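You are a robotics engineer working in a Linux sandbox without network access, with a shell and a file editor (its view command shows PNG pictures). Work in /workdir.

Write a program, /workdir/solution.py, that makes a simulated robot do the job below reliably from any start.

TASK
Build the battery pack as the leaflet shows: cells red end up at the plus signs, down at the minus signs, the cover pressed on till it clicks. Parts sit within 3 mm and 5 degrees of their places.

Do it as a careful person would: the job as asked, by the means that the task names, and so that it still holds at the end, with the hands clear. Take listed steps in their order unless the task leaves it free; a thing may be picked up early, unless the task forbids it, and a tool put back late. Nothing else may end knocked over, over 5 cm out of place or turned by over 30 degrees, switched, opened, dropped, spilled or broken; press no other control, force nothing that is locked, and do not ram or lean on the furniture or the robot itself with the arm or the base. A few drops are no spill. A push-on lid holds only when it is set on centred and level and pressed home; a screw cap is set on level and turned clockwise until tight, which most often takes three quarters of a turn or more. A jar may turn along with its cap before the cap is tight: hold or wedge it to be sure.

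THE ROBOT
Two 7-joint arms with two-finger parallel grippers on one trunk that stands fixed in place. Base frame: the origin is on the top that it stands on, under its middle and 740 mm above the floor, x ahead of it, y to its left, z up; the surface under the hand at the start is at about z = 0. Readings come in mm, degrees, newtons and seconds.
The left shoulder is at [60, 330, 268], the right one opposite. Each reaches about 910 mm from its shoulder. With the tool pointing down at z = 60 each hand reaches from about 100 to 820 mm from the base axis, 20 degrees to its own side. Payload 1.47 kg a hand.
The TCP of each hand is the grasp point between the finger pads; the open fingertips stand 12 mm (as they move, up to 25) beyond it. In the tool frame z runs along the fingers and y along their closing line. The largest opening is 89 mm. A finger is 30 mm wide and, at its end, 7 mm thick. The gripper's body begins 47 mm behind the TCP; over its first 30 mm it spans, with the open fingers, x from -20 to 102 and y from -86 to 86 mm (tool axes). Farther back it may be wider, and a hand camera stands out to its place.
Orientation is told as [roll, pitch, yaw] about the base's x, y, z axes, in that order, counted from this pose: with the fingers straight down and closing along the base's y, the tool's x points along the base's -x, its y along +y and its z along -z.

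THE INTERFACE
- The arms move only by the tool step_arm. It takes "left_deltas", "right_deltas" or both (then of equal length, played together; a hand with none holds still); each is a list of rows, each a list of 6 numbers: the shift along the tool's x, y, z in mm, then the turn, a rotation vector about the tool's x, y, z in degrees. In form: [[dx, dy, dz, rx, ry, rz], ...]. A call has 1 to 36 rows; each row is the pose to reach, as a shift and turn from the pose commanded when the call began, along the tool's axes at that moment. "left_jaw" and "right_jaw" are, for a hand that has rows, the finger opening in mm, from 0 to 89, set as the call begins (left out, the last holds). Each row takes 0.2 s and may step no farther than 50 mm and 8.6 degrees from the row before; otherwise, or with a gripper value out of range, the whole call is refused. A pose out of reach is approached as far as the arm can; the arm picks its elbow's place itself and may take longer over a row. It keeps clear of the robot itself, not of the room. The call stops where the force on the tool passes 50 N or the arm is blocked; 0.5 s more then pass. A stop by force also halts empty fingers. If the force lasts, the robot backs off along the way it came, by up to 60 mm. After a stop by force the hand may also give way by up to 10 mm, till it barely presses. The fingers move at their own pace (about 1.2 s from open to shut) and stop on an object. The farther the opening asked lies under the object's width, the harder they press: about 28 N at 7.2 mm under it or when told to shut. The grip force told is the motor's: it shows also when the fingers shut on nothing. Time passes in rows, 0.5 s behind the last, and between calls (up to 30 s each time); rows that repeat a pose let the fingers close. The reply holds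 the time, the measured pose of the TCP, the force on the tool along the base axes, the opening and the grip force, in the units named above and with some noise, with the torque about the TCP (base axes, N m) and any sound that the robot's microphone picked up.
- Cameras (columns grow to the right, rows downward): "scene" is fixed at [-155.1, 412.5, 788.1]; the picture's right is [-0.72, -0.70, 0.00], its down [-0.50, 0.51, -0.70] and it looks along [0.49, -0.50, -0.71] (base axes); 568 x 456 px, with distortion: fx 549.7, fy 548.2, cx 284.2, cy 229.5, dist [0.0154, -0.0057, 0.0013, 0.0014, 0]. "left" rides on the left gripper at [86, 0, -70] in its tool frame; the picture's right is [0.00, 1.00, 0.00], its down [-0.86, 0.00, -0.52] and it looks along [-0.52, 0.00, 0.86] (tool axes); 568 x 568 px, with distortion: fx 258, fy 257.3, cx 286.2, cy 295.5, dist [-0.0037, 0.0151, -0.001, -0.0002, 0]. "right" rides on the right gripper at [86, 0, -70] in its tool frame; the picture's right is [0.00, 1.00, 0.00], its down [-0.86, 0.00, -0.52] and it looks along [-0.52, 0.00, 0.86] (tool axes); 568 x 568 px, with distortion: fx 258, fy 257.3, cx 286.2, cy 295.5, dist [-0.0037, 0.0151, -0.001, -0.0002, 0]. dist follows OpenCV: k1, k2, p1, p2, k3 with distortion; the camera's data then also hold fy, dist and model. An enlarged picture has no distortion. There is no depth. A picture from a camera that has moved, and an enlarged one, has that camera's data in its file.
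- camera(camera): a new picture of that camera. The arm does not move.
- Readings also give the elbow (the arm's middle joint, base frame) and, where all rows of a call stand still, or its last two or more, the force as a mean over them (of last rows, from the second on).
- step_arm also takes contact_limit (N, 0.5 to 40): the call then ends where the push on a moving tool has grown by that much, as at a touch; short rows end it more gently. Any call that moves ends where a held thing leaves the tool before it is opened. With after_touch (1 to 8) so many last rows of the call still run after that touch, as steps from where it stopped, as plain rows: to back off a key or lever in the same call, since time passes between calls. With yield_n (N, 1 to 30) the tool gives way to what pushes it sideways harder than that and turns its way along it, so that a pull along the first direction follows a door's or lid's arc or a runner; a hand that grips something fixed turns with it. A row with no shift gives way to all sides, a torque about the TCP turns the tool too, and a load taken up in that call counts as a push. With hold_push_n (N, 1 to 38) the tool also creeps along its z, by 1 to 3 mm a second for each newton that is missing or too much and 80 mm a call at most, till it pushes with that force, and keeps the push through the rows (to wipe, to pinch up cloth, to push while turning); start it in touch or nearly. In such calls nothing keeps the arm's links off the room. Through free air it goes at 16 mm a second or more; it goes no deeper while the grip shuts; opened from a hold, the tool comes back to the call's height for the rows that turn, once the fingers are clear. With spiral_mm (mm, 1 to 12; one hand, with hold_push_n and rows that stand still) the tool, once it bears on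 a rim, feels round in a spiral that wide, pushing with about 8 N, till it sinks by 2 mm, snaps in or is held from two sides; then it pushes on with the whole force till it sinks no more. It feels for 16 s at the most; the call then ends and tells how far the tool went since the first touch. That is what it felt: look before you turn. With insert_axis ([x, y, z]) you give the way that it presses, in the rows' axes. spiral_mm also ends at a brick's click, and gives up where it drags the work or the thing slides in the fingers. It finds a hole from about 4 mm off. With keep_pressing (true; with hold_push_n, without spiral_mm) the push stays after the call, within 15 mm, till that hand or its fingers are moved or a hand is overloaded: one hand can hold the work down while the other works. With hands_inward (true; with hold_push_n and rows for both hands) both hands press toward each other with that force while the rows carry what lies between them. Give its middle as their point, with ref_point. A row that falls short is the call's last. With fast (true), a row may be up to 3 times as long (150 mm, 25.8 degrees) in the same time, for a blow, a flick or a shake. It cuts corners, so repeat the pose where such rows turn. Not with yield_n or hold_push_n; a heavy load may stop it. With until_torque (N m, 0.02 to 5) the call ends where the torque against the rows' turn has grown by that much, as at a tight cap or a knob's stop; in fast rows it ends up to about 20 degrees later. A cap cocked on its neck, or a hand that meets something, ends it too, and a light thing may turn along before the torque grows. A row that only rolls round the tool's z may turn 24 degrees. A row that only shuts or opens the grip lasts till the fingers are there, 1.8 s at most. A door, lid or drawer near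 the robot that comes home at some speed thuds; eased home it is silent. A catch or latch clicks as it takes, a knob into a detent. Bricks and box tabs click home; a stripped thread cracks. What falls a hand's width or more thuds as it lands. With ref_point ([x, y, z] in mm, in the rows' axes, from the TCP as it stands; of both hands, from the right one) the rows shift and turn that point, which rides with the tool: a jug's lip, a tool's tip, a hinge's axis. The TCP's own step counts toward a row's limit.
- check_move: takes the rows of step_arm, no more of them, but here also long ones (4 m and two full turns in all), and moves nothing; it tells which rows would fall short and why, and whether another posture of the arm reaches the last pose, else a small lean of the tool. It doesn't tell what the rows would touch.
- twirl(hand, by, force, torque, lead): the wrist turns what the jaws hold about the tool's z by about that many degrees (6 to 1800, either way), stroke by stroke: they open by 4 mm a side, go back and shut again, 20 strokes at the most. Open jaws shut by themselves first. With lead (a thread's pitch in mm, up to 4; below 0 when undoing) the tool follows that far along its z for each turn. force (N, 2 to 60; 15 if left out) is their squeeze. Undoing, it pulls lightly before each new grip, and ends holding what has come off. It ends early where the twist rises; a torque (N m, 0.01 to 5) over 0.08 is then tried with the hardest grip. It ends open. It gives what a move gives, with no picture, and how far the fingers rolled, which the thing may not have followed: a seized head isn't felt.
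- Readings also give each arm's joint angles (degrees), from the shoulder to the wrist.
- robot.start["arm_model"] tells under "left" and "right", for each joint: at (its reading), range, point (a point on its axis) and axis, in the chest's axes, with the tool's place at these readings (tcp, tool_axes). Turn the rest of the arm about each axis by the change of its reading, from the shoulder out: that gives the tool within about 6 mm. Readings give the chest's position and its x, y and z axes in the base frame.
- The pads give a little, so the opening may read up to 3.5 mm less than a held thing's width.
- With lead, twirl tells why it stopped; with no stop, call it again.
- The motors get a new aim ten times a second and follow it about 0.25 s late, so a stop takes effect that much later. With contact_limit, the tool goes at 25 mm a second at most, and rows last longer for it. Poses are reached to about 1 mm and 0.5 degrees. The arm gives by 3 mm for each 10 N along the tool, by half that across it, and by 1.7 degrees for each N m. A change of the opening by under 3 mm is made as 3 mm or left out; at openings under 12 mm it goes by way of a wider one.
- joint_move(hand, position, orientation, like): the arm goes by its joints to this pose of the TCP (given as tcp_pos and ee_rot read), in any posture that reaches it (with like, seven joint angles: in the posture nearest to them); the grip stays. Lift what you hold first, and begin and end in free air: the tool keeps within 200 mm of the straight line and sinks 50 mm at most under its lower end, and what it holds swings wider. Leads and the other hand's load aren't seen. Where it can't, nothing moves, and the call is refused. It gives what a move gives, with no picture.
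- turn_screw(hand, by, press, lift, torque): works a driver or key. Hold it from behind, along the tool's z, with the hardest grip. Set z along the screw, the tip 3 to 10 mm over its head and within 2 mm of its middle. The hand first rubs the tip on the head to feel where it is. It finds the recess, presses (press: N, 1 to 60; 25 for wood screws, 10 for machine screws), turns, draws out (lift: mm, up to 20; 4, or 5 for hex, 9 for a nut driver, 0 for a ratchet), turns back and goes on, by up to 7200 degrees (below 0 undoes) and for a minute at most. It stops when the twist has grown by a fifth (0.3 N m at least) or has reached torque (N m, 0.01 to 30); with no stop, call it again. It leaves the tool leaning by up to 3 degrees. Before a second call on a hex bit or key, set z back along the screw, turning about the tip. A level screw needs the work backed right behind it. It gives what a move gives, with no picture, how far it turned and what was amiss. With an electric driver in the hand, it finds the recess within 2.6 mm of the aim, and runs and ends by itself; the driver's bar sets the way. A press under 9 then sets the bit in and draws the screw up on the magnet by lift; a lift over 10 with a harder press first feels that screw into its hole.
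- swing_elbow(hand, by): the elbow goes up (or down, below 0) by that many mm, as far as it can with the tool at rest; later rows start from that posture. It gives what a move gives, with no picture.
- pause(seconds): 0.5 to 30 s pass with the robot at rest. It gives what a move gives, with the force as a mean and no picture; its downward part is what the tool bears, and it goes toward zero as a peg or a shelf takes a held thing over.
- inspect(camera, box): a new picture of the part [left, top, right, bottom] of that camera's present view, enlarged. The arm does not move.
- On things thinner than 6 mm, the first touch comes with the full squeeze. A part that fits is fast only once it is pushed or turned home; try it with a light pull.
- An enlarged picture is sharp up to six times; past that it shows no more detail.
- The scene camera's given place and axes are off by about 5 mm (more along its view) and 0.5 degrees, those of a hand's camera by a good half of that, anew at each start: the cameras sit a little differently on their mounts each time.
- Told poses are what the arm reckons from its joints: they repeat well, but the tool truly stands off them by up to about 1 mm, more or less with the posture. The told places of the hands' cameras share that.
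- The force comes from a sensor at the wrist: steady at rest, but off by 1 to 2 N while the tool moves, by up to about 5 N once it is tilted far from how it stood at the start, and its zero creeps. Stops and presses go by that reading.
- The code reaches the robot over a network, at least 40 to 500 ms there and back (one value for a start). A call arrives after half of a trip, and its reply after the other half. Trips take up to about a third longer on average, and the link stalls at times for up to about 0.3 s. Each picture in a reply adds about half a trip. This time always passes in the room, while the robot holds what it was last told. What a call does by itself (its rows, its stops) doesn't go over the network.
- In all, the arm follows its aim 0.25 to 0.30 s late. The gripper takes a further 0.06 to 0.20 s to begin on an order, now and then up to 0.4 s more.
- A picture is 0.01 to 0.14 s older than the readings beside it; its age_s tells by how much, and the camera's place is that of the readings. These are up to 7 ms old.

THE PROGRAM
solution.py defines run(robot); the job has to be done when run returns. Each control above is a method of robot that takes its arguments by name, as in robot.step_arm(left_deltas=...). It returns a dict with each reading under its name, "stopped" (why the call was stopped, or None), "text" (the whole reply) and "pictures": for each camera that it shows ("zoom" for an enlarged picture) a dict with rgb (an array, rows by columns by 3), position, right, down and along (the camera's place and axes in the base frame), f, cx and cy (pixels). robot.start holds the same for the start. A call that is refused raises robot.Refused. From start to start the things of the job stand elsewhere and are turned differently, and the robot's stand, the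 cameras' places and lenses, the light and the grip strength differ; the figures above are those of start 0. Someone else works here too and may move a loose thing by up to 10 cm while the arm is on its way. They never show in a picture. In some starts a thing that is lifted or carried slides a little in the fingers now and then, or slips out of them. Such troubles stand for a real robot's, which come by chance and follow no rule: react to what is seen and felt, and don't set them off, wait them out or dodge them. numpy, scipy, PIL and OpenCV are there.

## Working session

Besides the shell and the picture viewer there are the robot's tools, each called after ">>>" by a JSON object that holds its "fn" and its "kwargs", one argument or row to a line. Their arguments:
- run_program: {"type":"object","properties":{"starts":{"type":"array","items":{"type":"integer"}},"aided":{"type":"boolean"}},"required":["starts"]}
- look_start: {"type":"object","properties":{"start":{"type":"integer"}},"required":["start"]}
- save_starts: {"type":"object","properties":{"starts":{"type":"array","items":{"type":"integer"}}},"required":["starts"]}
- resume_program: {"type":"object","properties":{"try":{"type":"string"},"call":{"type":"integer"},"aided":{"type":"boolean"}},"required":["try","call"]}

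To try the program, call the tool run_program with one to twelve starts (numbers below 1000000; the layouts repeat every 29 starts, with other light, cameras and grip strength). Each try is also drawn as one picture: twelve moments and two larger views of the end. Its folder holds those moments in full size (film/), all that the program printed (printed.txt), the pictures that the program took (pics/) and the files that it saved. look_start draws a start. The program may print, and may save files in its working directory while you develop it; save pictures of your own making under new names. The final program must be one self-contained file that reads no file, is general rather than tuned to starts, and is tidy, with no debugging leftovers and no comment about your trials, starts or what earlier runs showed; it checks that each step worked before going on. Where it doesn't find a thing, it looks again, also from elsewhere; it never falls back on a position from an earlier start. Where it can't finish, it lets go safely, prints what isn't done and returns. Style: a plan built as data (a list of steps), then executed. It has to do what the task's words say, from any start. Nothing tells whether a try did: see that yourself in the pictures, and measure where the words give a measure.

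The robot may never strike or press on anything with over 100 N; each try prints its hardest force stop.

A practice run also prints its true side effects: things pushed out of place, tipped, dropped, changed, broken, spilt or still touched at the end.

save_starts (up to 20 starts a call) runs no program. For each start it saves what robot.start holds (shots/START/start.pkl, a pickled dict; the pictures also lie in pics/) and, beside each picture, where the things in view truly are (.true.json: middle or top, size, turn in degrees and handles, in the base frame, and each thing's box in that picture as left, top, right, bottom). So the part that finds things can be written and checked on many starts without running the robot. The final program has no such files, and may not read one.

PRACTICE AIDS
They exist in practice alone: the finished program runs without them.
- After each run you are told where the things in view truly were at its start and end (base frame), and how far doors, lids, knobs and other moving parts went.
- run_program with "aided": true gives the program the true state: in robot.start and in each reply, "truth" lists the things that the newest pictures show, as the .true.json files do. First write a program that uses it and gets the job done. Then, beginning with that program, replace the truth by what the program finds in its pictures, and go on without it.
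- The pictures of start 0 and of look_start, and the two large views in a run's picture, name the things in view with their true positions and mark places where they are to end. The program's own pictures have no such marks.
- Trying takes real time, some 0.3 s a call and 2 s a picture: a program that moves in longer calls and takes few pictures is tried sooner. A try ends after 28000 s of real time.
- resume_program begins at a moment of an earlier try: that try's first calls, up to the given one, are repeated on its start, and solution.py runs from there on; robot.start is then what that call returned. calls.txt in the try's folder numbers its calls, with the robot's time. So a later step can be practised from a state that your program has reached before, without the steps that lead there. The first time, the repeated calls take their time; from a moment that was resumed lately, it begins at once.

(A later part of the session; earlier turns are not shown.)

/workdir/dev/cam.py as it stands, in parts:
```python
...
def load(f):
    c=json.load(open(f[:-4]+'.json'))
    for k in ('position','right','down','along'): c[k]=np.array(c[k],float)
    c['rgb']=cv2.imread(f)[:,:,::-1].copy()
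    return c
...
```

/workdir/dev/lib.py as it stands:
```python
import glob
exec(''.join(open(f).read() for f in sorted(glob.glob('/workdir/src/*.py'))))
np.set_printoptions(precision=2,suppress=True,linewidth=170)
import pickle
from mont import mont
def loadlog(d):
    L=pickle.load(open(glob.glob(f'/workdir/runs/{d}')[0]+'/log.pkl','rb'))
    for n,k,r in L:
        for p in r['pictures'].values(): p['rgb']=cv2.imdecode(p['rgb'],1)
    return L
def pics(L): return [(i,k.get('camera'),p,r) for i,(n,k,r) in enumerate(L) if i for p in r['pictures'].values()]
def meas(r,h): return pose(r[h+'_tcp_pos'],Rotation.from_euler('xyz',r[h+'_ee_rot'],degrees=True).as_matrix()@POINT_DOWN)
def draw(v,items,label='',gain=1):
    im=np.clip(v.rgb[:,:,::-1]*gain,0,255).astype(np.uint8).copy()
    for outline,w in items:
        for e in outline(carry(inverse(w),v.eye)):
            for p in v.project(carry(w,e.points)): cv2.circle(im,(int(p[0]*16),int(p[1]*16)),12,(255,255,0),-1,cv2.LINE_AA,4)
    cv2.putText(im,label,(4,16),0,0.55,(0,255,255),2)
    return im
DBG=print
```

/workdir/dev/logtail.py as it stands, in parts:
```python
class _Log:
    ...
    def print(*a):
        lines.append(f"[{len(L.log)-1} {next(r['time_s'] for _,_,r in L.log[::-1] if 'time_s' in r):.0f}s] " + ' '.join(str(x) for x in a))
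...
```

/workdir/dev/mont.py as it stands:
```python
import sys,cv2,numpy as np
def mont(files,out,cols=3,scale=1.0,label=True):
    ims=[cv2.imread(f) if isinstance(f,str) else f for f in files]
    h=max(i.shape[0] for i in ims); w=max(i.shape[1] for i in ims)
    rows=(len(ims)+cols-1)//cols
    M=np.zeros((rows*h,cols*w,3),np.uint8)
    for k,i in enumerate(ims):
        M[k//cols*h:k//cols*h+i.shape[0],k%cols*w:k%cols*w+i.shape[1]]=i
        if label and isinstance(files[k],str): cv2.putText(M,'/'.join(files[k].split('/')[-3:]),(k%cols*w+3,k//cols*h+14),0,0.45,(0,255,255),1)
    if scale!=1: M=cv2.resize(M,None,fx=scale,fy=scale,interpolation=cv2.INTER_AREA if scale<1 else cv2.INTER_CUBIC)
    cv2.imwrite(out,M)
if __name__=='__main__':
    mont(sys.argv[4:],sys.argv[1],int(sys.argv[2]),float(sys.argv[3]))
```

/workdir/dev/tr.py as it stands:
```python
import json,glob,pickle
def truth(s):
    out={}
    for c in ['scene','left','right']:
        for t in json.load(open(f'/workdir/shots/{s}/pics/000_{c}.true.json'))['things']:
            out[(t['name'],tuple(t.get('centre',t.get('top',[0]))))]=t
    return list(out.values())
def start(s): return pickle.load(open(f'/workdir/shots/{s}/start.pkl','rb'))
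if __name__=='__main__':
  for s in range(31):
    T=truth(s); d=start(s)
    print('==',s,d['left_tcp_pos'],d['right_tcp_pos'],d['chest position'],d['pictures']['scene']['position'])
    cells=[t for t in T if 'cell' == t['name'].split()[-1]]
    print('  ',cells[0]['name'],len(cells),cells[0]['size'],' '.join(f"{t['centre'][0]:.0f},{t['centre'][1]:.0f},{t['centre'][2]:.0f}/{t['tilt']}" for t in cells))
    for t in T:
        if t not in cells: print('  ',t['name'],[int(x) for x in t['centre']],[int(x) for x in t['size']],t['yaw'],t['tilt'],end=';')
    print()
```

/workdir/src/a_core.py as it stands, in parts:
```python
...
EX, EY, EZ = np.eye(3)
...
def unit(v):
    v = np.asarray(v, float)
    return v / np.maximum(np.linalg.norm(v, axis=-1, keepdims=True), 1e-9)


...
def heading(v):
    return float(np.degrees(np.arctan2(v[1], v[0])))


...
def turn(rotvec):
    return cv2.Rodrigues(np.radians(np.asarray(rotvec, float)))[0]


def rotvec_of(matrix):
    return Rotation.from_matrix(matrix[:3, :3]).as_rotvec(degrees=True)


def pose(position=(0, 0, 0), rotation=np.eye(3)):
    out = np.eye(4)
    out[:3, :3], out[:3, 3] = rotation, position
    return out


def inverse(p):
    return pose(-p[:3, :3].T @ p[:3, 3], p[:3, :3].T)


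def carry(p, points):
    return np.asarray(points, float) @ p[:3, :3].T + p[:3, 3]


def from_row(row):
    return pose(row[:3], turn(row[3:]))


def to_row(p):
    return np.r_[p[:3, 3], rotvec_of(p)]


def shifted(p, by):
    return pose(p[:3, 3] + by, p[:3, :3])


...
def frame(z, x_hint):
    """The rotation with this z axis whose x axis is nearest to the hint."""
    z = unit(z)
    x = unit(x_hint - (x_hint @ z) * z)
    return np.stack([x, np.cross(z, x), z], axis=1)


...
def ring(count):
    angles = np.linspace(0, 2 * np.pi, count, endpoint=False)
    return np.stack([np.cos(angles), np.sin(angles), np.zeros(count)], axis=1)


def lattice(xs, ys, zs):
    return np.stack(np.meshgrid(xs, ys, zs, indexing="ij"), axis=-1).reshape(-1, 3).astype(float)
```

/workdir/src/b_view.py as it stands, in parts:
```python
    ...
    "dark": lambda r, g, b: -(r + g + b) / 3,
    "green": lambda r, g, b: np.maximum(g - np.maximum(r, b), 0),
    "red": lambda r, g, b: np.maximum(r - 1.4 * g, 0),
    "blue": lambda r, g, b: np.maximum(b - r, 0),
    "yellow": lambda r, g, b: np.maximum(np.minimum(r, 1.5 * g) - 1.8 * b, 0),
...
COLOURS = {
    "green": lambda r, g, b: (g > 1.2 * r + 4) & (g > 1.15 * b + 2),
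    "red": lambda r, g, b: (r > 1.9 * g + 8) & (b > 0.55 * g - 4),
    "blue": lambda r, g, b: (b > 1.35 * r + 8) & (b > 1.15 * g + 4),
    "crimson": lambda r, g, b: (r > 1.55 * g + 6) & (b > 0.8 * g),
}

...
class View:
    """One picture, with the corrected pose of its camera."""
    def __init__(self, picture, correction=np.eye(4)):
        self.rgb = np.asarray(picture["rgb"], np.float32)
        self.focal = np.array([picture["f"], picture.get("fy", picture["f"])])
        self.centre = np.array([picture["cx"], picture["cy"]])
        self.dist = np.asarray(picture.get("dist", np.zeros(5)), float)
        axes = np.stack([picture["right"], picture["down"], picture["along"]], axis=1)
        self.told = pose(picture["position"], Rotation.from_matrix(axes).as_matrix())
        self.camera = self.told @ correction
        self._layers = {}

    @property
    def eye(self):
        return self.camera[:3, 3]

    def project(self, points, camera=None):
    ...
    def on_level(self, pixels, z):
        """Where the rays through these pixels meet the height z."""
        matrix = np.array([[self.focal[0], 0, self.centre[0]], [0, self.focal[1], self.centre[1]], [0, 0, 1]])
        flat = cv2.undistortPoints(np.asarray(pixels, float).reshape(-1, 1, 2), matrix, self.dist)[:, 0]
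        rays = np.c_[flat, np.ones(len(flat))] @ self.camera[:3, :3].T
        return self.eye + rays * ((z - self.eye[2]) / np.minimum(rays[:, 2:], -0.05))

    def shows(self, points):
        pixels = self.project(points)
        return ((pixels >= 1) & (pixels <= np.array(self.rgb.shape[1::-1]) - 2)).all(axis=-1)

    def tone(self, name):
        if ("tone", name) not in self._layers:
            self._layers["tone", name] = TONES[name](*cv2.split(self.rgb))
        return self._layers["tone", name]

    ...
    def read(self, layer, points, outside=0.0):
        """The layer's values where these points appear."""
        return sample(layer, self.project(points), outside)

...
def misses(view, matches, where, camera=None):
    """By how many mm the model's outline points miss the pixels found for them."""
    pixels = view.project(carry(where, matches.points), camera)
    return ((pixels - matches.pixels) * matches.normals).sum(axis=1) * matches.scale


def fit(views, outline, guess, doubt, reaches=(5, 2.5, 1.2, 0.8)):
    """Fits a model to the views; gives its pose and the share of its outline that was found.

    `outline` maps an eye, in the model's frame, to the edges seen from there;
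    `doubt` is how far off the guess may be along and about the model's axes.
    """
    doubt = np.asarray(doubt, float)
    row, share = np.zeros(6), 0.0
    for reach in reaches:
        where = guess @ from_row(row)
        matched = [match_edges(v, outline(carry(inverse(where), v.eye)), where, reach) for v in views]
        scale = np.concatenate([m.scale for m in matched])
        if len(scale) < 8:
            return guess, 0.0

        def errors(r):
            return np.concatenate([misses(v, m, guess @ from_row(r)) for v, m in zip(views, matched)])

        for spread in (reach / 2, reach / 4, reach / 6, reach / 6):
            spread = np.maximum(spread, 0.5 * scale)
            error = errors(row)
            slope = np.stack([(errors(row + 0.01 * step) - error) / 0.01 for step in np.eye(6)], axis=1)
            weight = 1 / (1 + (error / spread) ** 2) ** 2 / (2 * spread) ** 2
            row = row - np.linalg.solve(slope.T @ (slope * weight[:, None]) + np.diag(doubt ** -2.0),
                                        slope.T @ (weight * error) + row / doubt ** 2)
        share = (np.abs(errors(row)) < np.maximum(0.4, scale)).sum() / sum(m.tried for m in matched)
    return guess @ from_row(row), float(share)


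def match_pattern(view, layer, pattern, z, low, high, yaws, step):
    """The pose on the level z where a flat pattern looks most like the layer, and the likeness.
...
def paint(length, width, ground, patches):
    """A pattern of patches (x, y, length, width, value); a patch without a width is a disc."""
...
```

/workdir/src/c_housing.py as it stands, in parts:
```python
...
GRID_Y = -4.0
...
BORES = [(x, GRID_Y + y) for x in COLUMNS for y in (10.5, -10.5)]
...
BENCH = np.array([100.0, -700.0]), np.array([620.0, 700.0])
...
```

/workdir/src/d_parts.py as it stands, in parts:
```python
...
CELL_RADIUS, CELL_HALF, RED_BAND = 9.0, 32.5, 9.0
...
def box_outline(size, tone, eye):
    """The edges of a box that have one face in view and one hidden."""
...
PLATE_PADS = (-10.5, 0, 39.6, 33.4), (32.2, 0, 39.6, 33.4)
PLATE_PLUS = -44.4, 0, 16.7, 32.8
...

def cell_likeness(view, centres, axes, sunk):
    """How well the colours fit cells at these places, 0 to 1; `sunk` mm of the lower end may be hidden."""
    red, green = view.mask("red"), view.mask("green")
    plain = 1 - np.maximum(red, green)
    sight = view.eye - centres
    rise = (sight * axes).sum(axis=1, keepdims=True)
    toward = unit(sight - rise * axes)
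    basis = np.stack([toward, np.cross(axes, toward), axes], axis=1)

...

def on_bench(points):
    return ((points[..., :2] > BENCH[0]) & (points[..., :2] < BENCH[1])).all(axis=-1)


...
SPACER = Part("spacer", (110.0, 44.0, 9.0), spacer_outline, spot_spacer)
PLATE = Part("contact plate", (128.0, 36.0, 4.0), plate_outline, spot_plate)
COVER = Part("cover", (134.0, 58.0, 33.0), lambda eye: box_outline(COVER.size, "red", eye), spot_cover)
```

View /workdir/view/a.png

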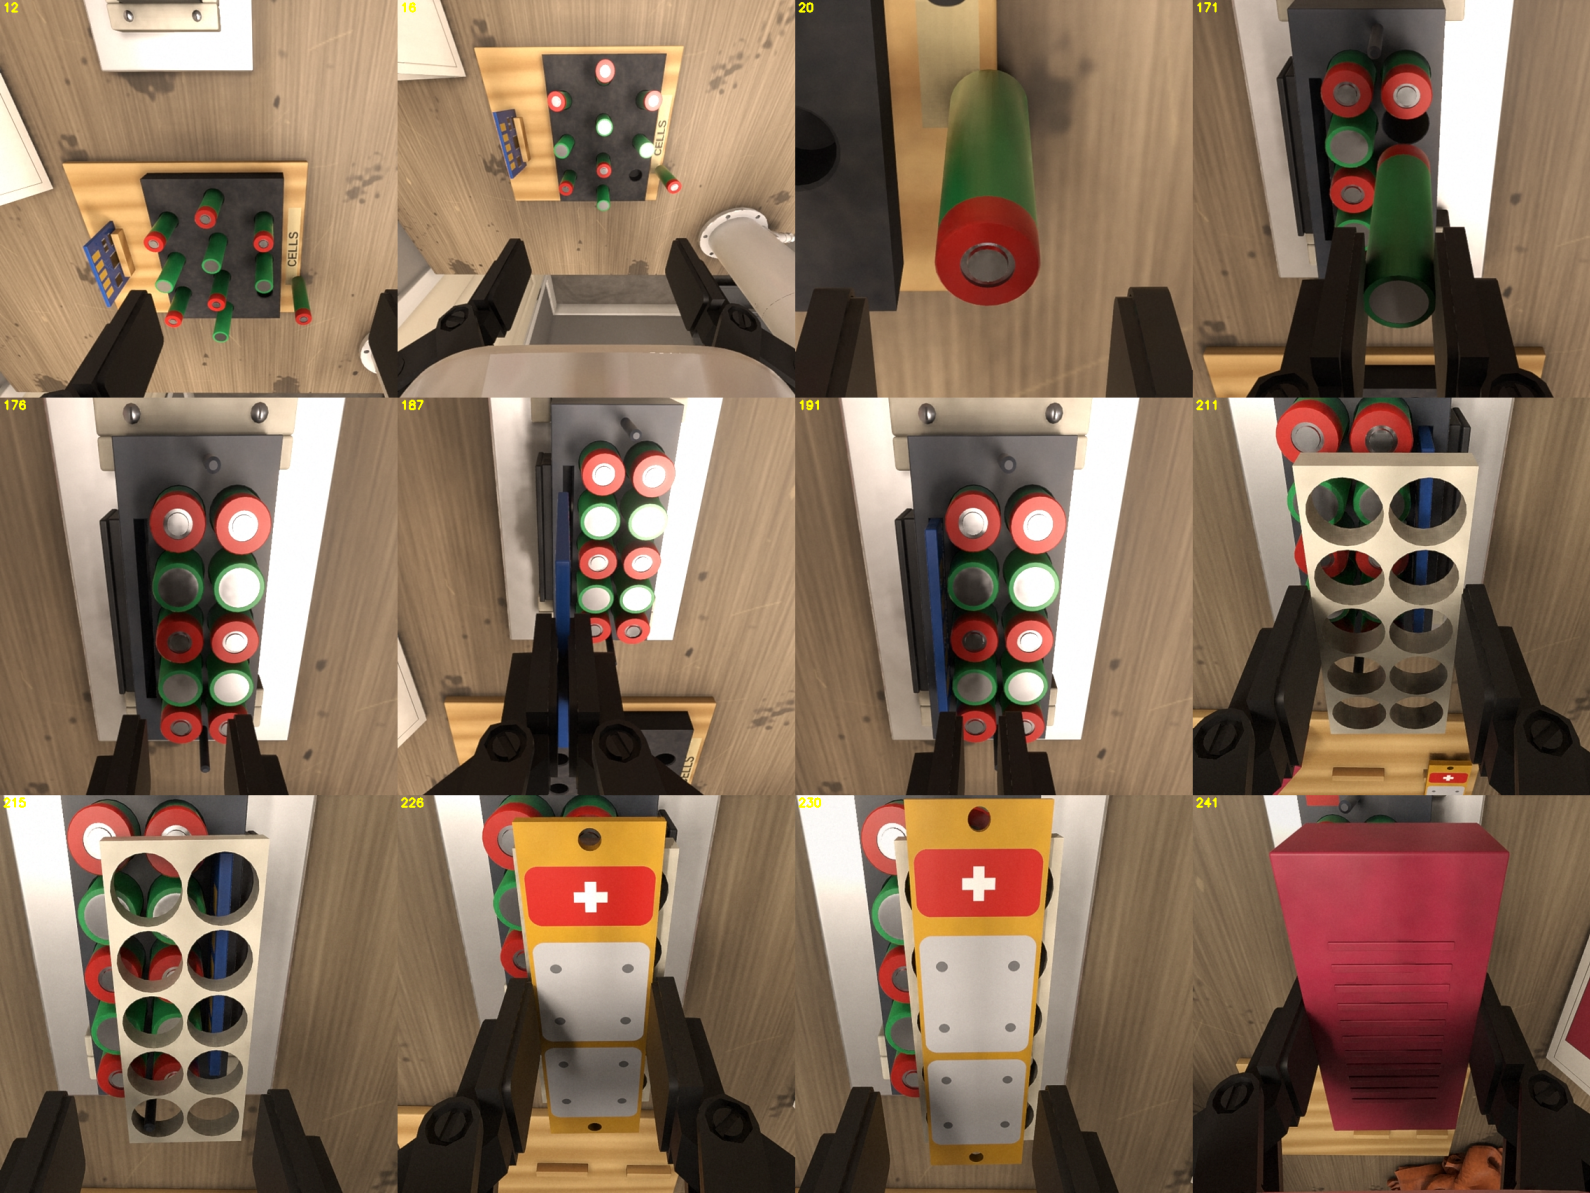

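```bash
cd /workdir/dev; python3 - <<'E'
from lib import *
L=loadlog('010*'); P={i:p for i,c,p,r in pics(L)}
c=from_row([2.81,-2.58,-1.16,-0.41,0.23,0.19]); H=pose([344.76,-150.83,65.99],turn([-0.23,-0.09,-89.82]))
ims=[]
for i,part,w in ((13,SPACER,pose([327,-467,21.5],turn(-91*EZ))),(24,SPACER,H@pose([0,-4,4.5])),(39,PLATE,H@pose([0,-4,22])),(43,COVER,pose([232,-411,25.5],turn(-120*EZ)))):
    v=View(P[i],c); w2,sh=fit([v],part.outline,w,(5,5,5,1,1,3),(6,4,2,1,.7)); print(part.name,to_row(inverse(w)@w2),sh)
    ims.append(draw(v,[(part.outline,w2)]))
mont(ims,'/workdir/view/a.png',4,.75)
E
```

```text
spacer [ 0.38 -0.15  4.47 -0.17  0.   -0.24] 0.9769585253456221
spacer [-0.61 -0.02  0.48 -0.18 -0.05  0.04] 0.6129032258064516
contact plate [ 0.63 -0.07  1.15 -0.    0.19  0.31] 0.9888268156424581
cover [ 0.55  0.39  3.14 -0.31 -0.4   0.15] 1.0
```

View /workdir/view/a.png

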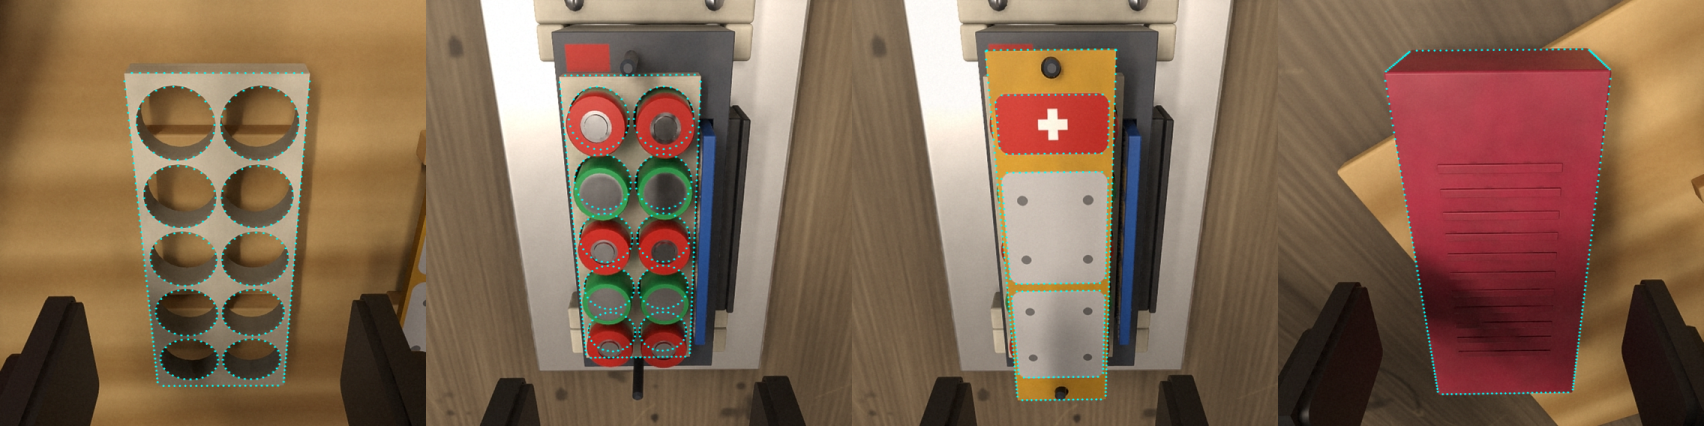

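```bash
cd /workdir && python3 - <<'E'
s=open('src/b_view.py').read()
s=s.replace('''    "red": lambda r, g, b: (r > 1.9 * g + 8) & (b > 0.55 * g - 4),
    "blue": lambda r, g, b: (b > 1.35 * r + 8) & (b > 1.15 * g + 4),
    "crimson": lambda r, g, b: (r > 1.55 * g + 6) & (b > 0.8 * g),
''','''    "red": lambda r, g, b: (r > 1.3 * g + 10) & (r - g > 4 * (g - b)),
    "blue": lambda r, g, b: (b > 1.15 * r + 6) & (b > 1.1 * g + 4),
''')
s=s.replace('''        self._layers = {}

    @property''','''        self.free = np.pad(np.ones(np.array(self.rgb.shape[:2]) - 4, np.float32), 2)
        self._layers = {}

    @property''')
s=s.replace('''    def shows(self, points):
        pixels = self.project(points)
        return ((pixels >= 1) & (pixels <= np.array(self.rgb.shape[1::-1]) - 2)).all(axis=-1)
''','''    def shows(self, points):
        return self.read(self.free, points) > 0.5

    def fill(self, layer, corners, value):
        """Paints the shape of a convex body into a layer."""
        cv2.fillConvexPoly(layer, cv2.convexHull(self.project(corners).astype(np.int32)), value)
''')
s=s.replace('''def fit(views, outline, guess, doubt, reaches=(5, 2.5, 1.2, 0.8)):''','''def fit(views, outline, guess, doubt, reaches=(5, 2.5, 1.2, 0.8), axes=None):''')
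s=s.replace('''    `doubt` is how far off the guess may be along and about the model's axes.
    """
    doubt = np.asarray(doubt, float)
''','''    `doubt` is how far off the guess may be along and about `axes`, by default its own.
    """
    def moved(r):
        return axes @ from_row(r) @ inverse(axes) @ guess

    axes = guess if axes is None else axes
    doubt = np.asarray(doubt, float)
''')
s=s.replace("where = guess @ from_row(row)","where = moved(row)").replace("misses(v, m, guess @ from_row(r))","misses(v, m, moved(r))").replace("return guess @ from_row(row), float(share)","return moved(row), float(share)")
open('src/b_view.py','w').write(s)

s=open('src/d_parts.py').read()
i=s.index('def cell_likeness'); j=s.index('def on_bench')
s=s[:i]+'''def cell_likeness(view, centres, axes):
    """How well the colours fit cells at these places, 0 to 1; an upright cell's foot may be hidden."""
    red, green = view.mask("red"), view.mask("green")
    plain = 1 - np.maximum(red, green)
    sight = view.eye - centres
    toward = unit(sight - (sight * axes).sum(axis=1, keepdims=True) * axes)
    basis = np.stack([toward, np.cross(axes, toward), axes], axis=1)

    def share(layer, points):
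        return view.read(layer, centres[:, None] + np.asarray(points, float) @ basis).mean(axis=1)

    def flank(zs):
        return [[CELL_RADIUS * np.cos(a), CELL_RADIUS * np.sin(a), z] for a in (-0.9, 0, 0.9) for z in zs]

    up = axes[0, 2]
    if abs(up) < 1:
        halo = np.r_[lattice([0], [-11.5, 11.5], range(-27, 28, 18)), lattice([0], [-4, 4], [-40, 40])]
        return share(green, flank(range(-29, 21, 8))) ** 2 * share(red, flank([27.5])) * share(plain, halo)
    top = up * CELL_HALF * EZ
    halo = np.r_[lattice([0], [-11.5, 11.5], [0, 15 * up]), 11.5 * ring(12)[3:10] + top]
    cap = share(red, np.r_[7.3 * ring(10) + top, flank([28])]) if up > 0 else (
        share(green, np.r_[8.3 * ring(6) + top, flank([-30, -27, -24])]) * share(plain, 4.5 * ring(6) + top))
    return share(green, flank(up * np.array([-10, 0, 9, 18]))) * cap * share(plain, halo)


def guess_cells(view):
    """Rough middles and axes of cells, from one view."""
    def seeds(mask, z):
        rows, columns = np.nonzero(mask)
        if not len(rows):
            return np.zeros((0, 3))
        points = np.unique(np.round(view.on_level(np.c_[columns, rows], z) / 2), axis=0) * 2
        return points[on_bench(points)]

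    red, green = view.mask("red"), view.mask("green")
    per_mm = view.focal[0] / max(view.eye[2] - 40, 50)
    near_green = ndimage.distance_transform_edt(green == 0) < 14 * per_mm
    near_red = ndimage.distance_transform_edt(red == 0) < 7 * per_mm
    trials = [(seeds(near_red & near_green, 74) - CELL_HALF * EZ, EZ),
              (seeds(near_green & (green == 0), 74) - CELL_HALF * EZ, -EZ)]
    for height, slope in ((14, 0), (60, 0), (44, 0.7), (14, -0.7)):
        bands = seeds(near_green & (red > 0), height)
        for axis in unit(ring(48) + slope * EZ):
            likely = view.read(green, bands - 28 * axis) * view.read(green, bands - 50 * axis) > 0.5
            trials.append((bands[likely] - 28 * axis, axis))
    rated = []
    for centres, axis in trials:
        if len(centres):
            likeness = cell_likeness(view, centres, np.tile(axis, (len(centres), 1)))
            rated += [(likeness[k], centres[k], axis) for k in np.nonzero(likeness > 0.25)[0]]
    guesses = []
    for _, centre, axis in sorted(rated, key=lambda entry: -entry[0]):
        if all(np.linalg.norm(centre - c) > 14 or axis @ a < 0.8 for c, a in guesses):
            guesses.append((centre, axis))
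    return guesses


def settle_cell(views, eye, centre, axis):
    """Moves a guess made from one eye to where all the views agree best; gives its rating too."""
    def best_of(centres, axes):
        seen = [np.where(v.shows(centres), cell_likeness(v, centres, axes), 0.2) for v in views]
        rating = np.mean(np.sqrt(seen), axis=0) ** 2 * (centres[:, 2] - 30 * np.abs(axes[:, 2]) > -1)
        best = np.argmax(rating)
        return rating[best], centres[best], axes[best]

    scatter = np.random.default_rng(0).normal(size=(2, 150, 3)) * np.linspace(0, 1, 150)[:, None]
    sight = unit(eye - centre)
    rating, centre, axis = best_of(centre + np.outer(np.arange(-36, 37, 2), sight), np.tile(axis, (37, 1)))
    for spread in (4, 3, 2, 1.5):
        if rating > 0.12:
            axes = unit(axis + scatter[1] * spread / 20 * (abs(axis[2]) < 1))
            rating, centre, axis = best_of(centre + scatter[0] * spread, axes)
    return rating, pose(centre, frame(axis, EZ + 0.001 * EX))


def spot_cells(views):
    """Rough poses of the cells in these views, standing, leaning or lying."""
    settled = [settle_cell(views, view.eye, *guess) for view in views for guess in guess_cells(view)]
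    claimed = [np.zeros_like(view.free) for view in views]
    cells = []
    for rating, where in sorted(settled, key=lambda entry: -entry[0]):
        core = carry(where, np.outer([-28, -14, 0, 14, 28], EZ))
        if rating > 0.25 and np.mean([v.read(layer, core) for v, layer in zip(views, claimed)]) < 0.5:
            DBG('   cell', round(rating, 2), where[:3, 3], where[:3, 2])
            cells.append(where)
            for view, layer in zip(views, claimed):
                view.fill(layer, carry(where, CELL.points), 1)
    return cells


WAYS = ring(24)[:, :2]


def blobs(view, colour, least):
    """How far each blob of a colour that spans `least` mm or more reaches along the WAYS, in pixels."""
    mask = cv2.morphologyEx(view.mask(colour).astype(np.uint8), cv2.MORPH_OPEN, np.ones((2, 2), np.uint8))
    mask = cv2.morphologyEx(mask, cv2.MORPH_CLOSE, np.ones((9, 9), np.uint8))
    extents = []
    for contour in cv2.findContours(mask, cv2.RETR_EXTERNAL, cv2.CHAIN_APPROX_SIMPLE)[0]:
        spread = view.on_level(contour[:, 0], 30)
        if least < np.linalg.norm(np.ptp(spread, axis=0)) < 5 * least and on_bench(spread.mean(axis=0)):
            extents.append(((contour[:, 0] - 1) @ WAYS.T).max(axis=0) + 0.5)
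    return extents


def spot_boxes(views, size, colour, rests):
    """Rough poses of a box of one colour, from the shapes of its blobs in two views."""
    corners = lattice(*[(-s / 2, s / 2) for s in size])
    rotations = np.array([turn(yaw * EZ) @ rest for rest in rests for yaw in range(-180, 0, 10)])
    seen = [(view, extent) for view in views for extent in blobs(view, colour, 0.6 * size[0])]
    found = []
    for pair in itertools.combinations(seen, 2):
        heights = np.arange(0, 120, 4)
        tracks = [np.concatenate([v.on_level(2 * extent @ WAYS / len(WAYS), z) for z in heights]) for v, extent in pair]
        apart = np.linalg.norm(tracks[0] - tracks[1], axis=1)
        if pair[0][0] is pair[1][0] or apart.min() > 20:
            continue

        def gaps(where):
            return np.concatenate([(extent - (v.project(carry(where, corners)) @ WAYS.T).max(axis=0))
                                   * np.linalg.norm(v.eye - where[:3, 3]) / v.focal[0] for v, extent in pair])

        starts = sorted((pose(tracks[0][np.argmin(apart)], r) for r in rotations), key=lambda p: np.abs(gaps(p)).sum())
        for start in starts[:2]:
            row = least_squares(lambda r: np.r_[gaps(start @ from_row(r)), r[3:] / 8], np.zeros(6),
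                                loss="soft_l1", max_nfev=20).x
            found.append((np.abs(gaps(start @ from_row(row))).mean(), start @ from_row(row)))
    return [where for error, where in sorted(found, key=lambda entry: entry[0])[:5] if error < 5]


def spot_flat(views, pattern, thickness, yaws):
    """Rough poses of a flat part, from the pattern on its top."""
    found = []
    for view, foot in itertools.product(views, (17.0, 3.0)):
        area = view.on_level(lattice([0, view.rgb.shape[1]], [0, view.rgb.shape[0]], [0])[:, :2], foot)[:, :2]
        low, high = np.maximum(area.min(axis=0), BENCH[0]), np.minimum(area.max(axis=0), BENCH[1])
        rough, _ = match_pattern(view, view.tone("white"), pattern, foot + thickness, low, high, yaws, 3)
        where, likeness = match_pattern(view, view.tone("white"), pattern, foot + thickness, rough[:2, 3] - 90,
                                        rough[:2, 3] + 90, heading(rough[:, 0]) + np.arange(-4, 5, 2), 1.5)
        if likeness > 0.45:
            found.append(shifted(where, -thickness / 2 * EZ))
    return found


def spot_board(views):
    return spot_boxes(views, BOARD.size, "blue", [turn(tilt * EX) for tilt in (0, 45, 90, 135)])


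def spot_spacer(views):
    pattern = paint(118, 52, 0, [(0, 0, *SPACER.size[:2], 1)] + [(x, y - GRID_Y, 18.6, None, 0) for x, y in BORES])
    return spot_flat(views, pattern, SPACER.size[2], range(-180, 0, 6))


def spot_plate(views):
    cross = [(PLATE_PLUS[0], 0, 9, 3, 1), (PLATE_PLUS[0], 0, 3, 9, 1)]
    pattern = paint(134, 42, 0.3, [(0, 0, *PLATE.size[:2], 0)] + [(*pad, 1) for pad in PLATE_PADS] + cross)
    return spot_flat(views, pattern, PLATE.size[2], range(0, 360, 6))


def spot_cover(views):
    return spot_boxes(views, COVER.size, "red", [np.eye(3), turn(90 * EX)])


def on_bench(points):
    return ((points[..., :2] > BENCH[0]) & (points[..., :2] < BENCH[1])).all(axis=-1)


def box_points(size, centre=(0, 0, 0), spacing=6.0):
    """Points all over a box's faces."""
    points = lattice(*[np.linspace(-s / 2, s / 2, int(s / spacing) + 2) for s in size])
    return points[(np.abs(points) >= np.array(size) / 2).any(axis=1)] + centre


class Part:
    """A kind of part.

    `bite` is how deep the fingers take it, `entry` how far above its seat it first meets its guides,
    `fall` how far it may slide home by itself, and `spins` the turns about z that leave it the same.
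    """

    def __init__(self, name, size, outline, spot, bite, entry, fall, spins, points=None):
        self.name, self.size, self.outline, self.spot = name, np.array(size, float), outline, spot
        self.bite, self.entry, self.fall, self.spins = bite, entry, fall, spins
        self.points = box_points(size) if points is None else points


CELL = Part("cell", (18, 18, 65), cell_outline, spot_cells, 12, 45, 30, range(0, 360, 15),
            np.concatenate([CELL_RADIUS * ring(12) + z * EZ for z in np.linspace(-CELL_HALF, CELL_HALF, 11)]))
BOARD = Part("circuit board", (80, 4, 55), lambda eye: box_outline(BOARD.size, "blue", eye), spot_board, 14, 36, 26, [0])
SPACER = Part("spacer", (110, 44, 9), spacer_outline, spot_spacer, 6, 20.5, 19, [0, 180])
PLATE = Part("contact plate", (128, 36, 4), plate_outline, spot_plate, 5.5, 7.5, 5, [0])
COVER = Part("cover", (134, 58, 33), lambda eye: box_outline(COVER.size, "red", eye), spot_cover, 22, 25, 0, [0, 180])


def find(part, views):
    """The poses of the parts of one kind that these views show."""
    fitted = []
    for guess in part.spot(views):
        upright = part is CELL and abs(guess[2, 2]) == 1
        fitted.append(fit(views, part.outline, guess, (3, 3, 3, 0.3, 0.3, 0.3) if upright else (5, 5, 5, 4, 4, 4),
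                          (2.5, 1.5, 1) if part is CELL else (5, 3, 1.5, 1)))
        DBG('   fit', part.name, round(fitted[-1][1], 2), fitted[-1][0][:3, 3], rotvec_of(fitted[-1][0]))
    found = [where for where, share in sorted(fitted, key=lambda entry: -entry[1]) if share > 0.45]
    return found if part is CELL else found[:1]


'''
open('src/d_parts.py','w').write(s)
E
cat > dev/t7.py <<'E'
from lib import *
import lib
from tr import truth
import time,sys
lib.DBG=lambda *a:None
cal=pickle.load(open('cal007.pkl','rb')); ims=[]
cal['009_start0','left']=[from_row([0.05,0.24,-3.16,-0.18,-0.13,0.13])]
names={'cell':'green cell','circuit board':'blue circuit board','spacer':'white cell spacer','contact plate':'yellow contact plate','cover':'red pack cover'}
for d in sorted(glob.glob('/workdir/runs/00[79]*')):
    n=d.split('/')[-1]; P=pics(loadlog(n)); T=truth(int(n[9:]))
    for ks in ((4,5,6),) if n[2]=='9' else ((6,7),(14,15)):
        if ks[-1]>=len(P): continue
        h=P[ks[0]][1]; V=[View(P[k][2],cal[n,h][0]) for k in ks]; items=[]; o=n[9:]+h[0]
        for part in (CELL,BOARD,SPACER,PLATE,COVER):
            sh=[]; lib.DBG=lambda *a: sh.append(a[2]) if 'fit' in a[0] else None
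            t=time.time(); G=find(part,V); o+=f' | {part.name[-5:]} {time.time()-t:.1f}s'
            C=np.array([t['centre'] for t in T if t['name']==names[part.name]])
            for w in G:
                o+=f' {np.linalg.norm(C-w[:3,3],axis=1).min():.0f}'
                items.append((part.outline,w))
            if sh: o+=f' ({min(sh)}-{max(sh)})'
        print(o)
        if h=='left': ims.append(draw(V[0],items,n))
mont(ims,'/workdir/view/a.png',4,.8)
E
cd dev; python3 t7.py
```

```text
14l | cell 0.6s 7 8 3 5 3 5 7 7 (0.0-0.69) | board 0.1s 17 (0.61-0.61) | pacer 0.1s | plate 0.3s (0.03-0.22) | cover 0.0s
16l | cell 0.7s 1 2 6 5 15 6 3 1 4 4 (0.0-0.74) | board 0.1s 9 (0.46-0.46) | pacer 0.1s | plate 0.3s (0.05-0.16) | cover 0.0s
16r | cell 0.0s | board 0.0s | pacer 0.3s 1 (0.79-1.0) | plate 0.4s 2 (0.88-0.88) | cover 0.1s 6 (0.54-0.54)
22l | cell 0.6s 6 3 1 1 1 9 16 (0.0-0.67) | board 0.1s (0.39-0.39) | pacer 0.2s | plate 0.4s (0.05-0.18) | cover 0.0s
22r | cell 0.0s | board 0.0s | pacer 0.2s 1 (0.78-1.0) | plate 0.3s 1 (0.83-0.83) | cover 0.1s 1 (0.53-0.53)
25l | cell 0.4s 1 8 3 3 2 2 1 (0.43-0.7) | board 0.1s (0.39-0.39) | pacer 0.2s | plate 0.4s (0.02-0.12) | cover 0.0s
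25r | cell 0.0s | board 0.0s | pacer 0.2s 1 (0.78-1.0) | plate 0.3s 1 (0.81-0.81) | cover 0.1s 2 (0.72-0.94)
3l | cell 0.4s 4 4 4 5 2 (0.0-0.67) | board 0.1s 17 (0.63-0.64) | pacer 0.1s | plate 0.4s (0.07-0.18) | cover 0.0s
3r | cell 0.0s | board 0.0s | pacer 0.2s 1 (0.76-0.98) | plate 0.3s 1 (0.86-0.86) | cover 0.1s 2 (0.72-0.92)
7l | cell 0.6s 5 2 3 2 1 15 2 1 5 (0.13-0.73) | board 0.1s 15 (0.55-0.55) | pacer 0.1s | plate 0.3s (0.08-0.15) | cover 0.0s
7r | cell 0.0s | board 0.0s | pacer 0.2s 1 (0.78-1.0) | plate 0.4s 1 (0.87-0.87) | cover 0.0s (0.39-0.39)
0l | cell 0.9s 2 2 2 3 2 2 2 1 2 (0.37-0.66) | board 0.2s (0.2-0.34) | pacer 0.2s | plate 0.5s (0.08-0.13) | cover 0.0s
```

View /workdir/view/a.png

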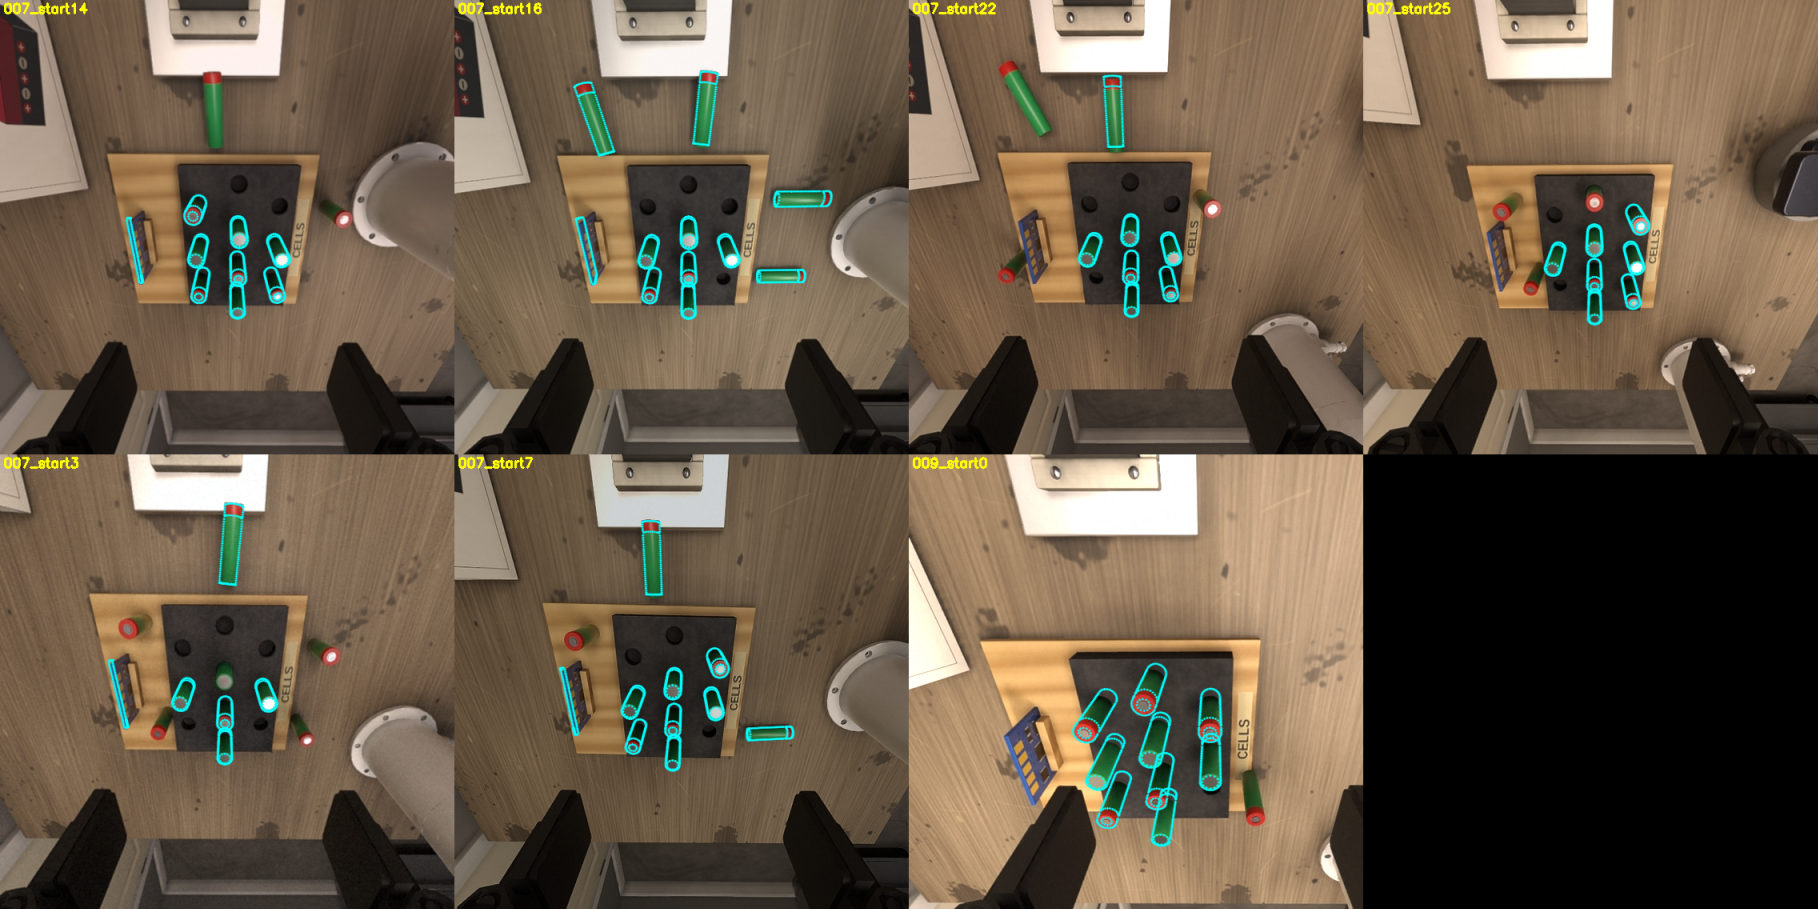

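```bash
cd /workdir/dev; python3 - <<'E'
from lib import *
cal=pickle.load(open('cal007.pkl','rb'))
def px(n,k,pts):
    v=View(pics(loadlog(n))[k][2]); b=cv2.blur(v.rgb,(3,3))
    print(n,{name:b[int(y/.8),int(x/.8)].astype(int).tolist() for name,(x,y) in pts.items()})
px('007_start14',6,dict(flank=(329,209),table=(329,300),tray=(150,180),foam=(215,180),face=(143,250),green=(213,110),red=(213,78),jig=(180,60)))
px('007_start25',6,dict(flank=(1513-1363,201),flank2=(1536-1363,272),table=(329,300),tray=(120,180),foam=(215,185),jig=(180,60),shadow=(1485-1363,50)))
px('007_start3',6,dict(flank=(141,626-454),f2=(163,719-454),f3=(317,648-454),f4=(299,724-454),table=(250,340),tray=(120,155),foam=(200,165),jig=(180,40)))
P={i:p for i,c,p,r in pics(loadlog('009*'))}
ims=[draw(View(P[178]),[],'',1.5),draw(View(P[12]),[],'',1.3)[290:450,90:250],draw(View(pics(loadlog('007_start3'))[7][2]),[],'',1.5)[120:320,60:260]]
mont([cv2.resize(i,(420,420)) for i in ims],'/workdir/view/a.png',3,1)
E
```

```text
007_start14 {'flank': [31, 42, 19], 'table': [137, 114, 93], 'tray': [175, 134, 87], 'foam': [48, 44, 42], 'face': [71, 59, 69], 'green': [54, 131, 73], 'red': [198, 92, 85], 'jig': [254, 241, 228]}
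007_start25 {'flank': [79, 78, 37], 'flank2': [47, 53, 22], 'table': [146, 118, 89], 'tray': [180, 131, 76], 'foam': [44, 38, 34], 'jig': [254, 254, 254], 'shadow': [241, 217, 198]}
007_start3 {'flank': [63, 73, 36], 'f2': [43, 56, 25], 'f3': [42, 56, 26], 'f4': [35, 51, 25], 'table': [120, 98, 78], 'tray': [174, 131, 81], 'foam': [54, 49, 47], 'jig': [253, 252, 253]}
```

View /workdir/view/a.png

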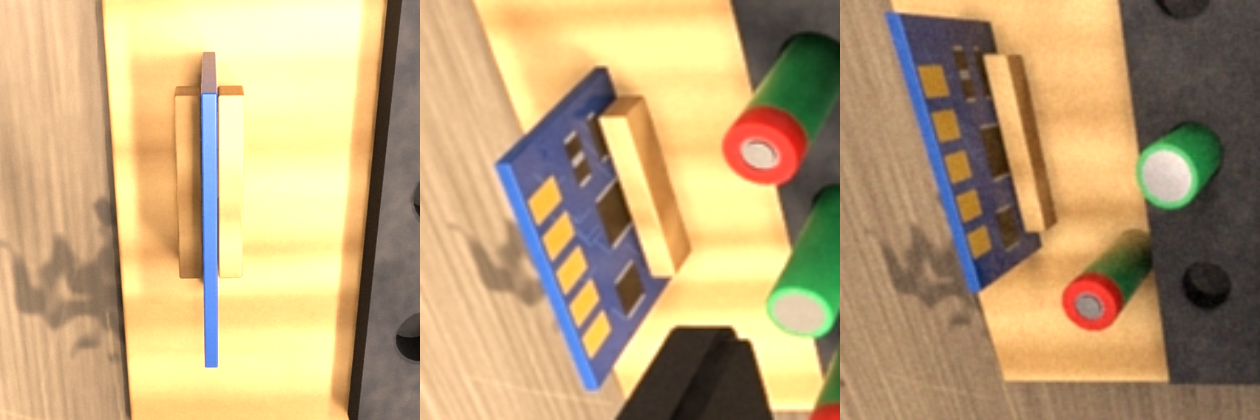

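```bash
cd /workdir/dev; python3 - <<'E'
from lib import *
P={i:p for i,c,p,r in pics(loadlog('009*'))}
c=from_row([0.05,0.24,-3.16,-0.18,-0.13,0.13]); w=pose([445.6,145,36.5],turn(-90*EZ))
v=View(P[12],c)
G=lattice(np.arange(-45,45,.25),[-2],np.arange(-32,32,.25)).reshape(360,256,3)
y=v.read(v.rgb[...,0]-v.rgb[...,2],carry(w,G))
def cross(p,o): 
    m=(p.max()+p.min())/2; return (np.nonzero(np.diff(p>m))[0]*.25+o).round(1)
print(cross(y[30:330,180:195].mean(1),-37.5),cross(y[172:188,140:232].mean(0),3))
E
cd /workdir; python3 - <<'E'
s=open('src/b_view.py').read()
s=s.replace('np.maximum(g - np.maximum(r, b), 0)','np.maximum(g - 0.65 * r - 0.35 * b, -15)').replace('np.maximum(b - r, 0)','b - r')
s=s.replace('(g > 1.2 * r + 4) & (g > 1.15 * b + 2)','(0.88 * g > 0.65 * r + 0.35 * b + 3) & (g > b)')
open('src/b_view.py','w').write(s)
E
cd dev; sed -i 's/share > 0.45\]/share > 0.3]/' ../src/d_parts.py; python3 t7.py | grep "l |" | cut -d'|' -f1-3
```

```text
[-30.2 -21.5 -18.   -9.5  -6.    2.5   6.8  14.5  18.5  26.8] [15.]
14l | cell 0.6s 2 7 4 5 6 4 3 7 8 8 (0.0-0.72) | board 0.1s 16 (0.58-0.58) 
16l | cell 0.8s 3 6 1 4 4 17 5 3 1 13 (0.0-0.72) | board 0.1s 13 (0.59-0.59) 
22l | cell 0.6s 5 0 4 5 4 2 11 2 27 26 (0.0-0.66) | board 0.1s 14 (0.56-0.56) 
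25l | cell 0.6s 2 2 2 4 1 2 13 2 0 (0.45-0.71) | board 0.1s 16 (0.54-0.55) 
3l | cell 0.6s 2 11 8 5 3 4 4 10 3 (0.0-0.78) | board 0.1s 17 (0.6-0.6) 
7l | cell 0.7s 1 5 16 2 2 3 2 2 2 2 (0.1-0.83) | board 0.1s 15 (0.61-0.61) 
0l | cell 1.1s 2 2 2 2 2 2 3 3 2 2 (0.47-0.65) | board 0.2s 11 (0.26-0.4) 
```

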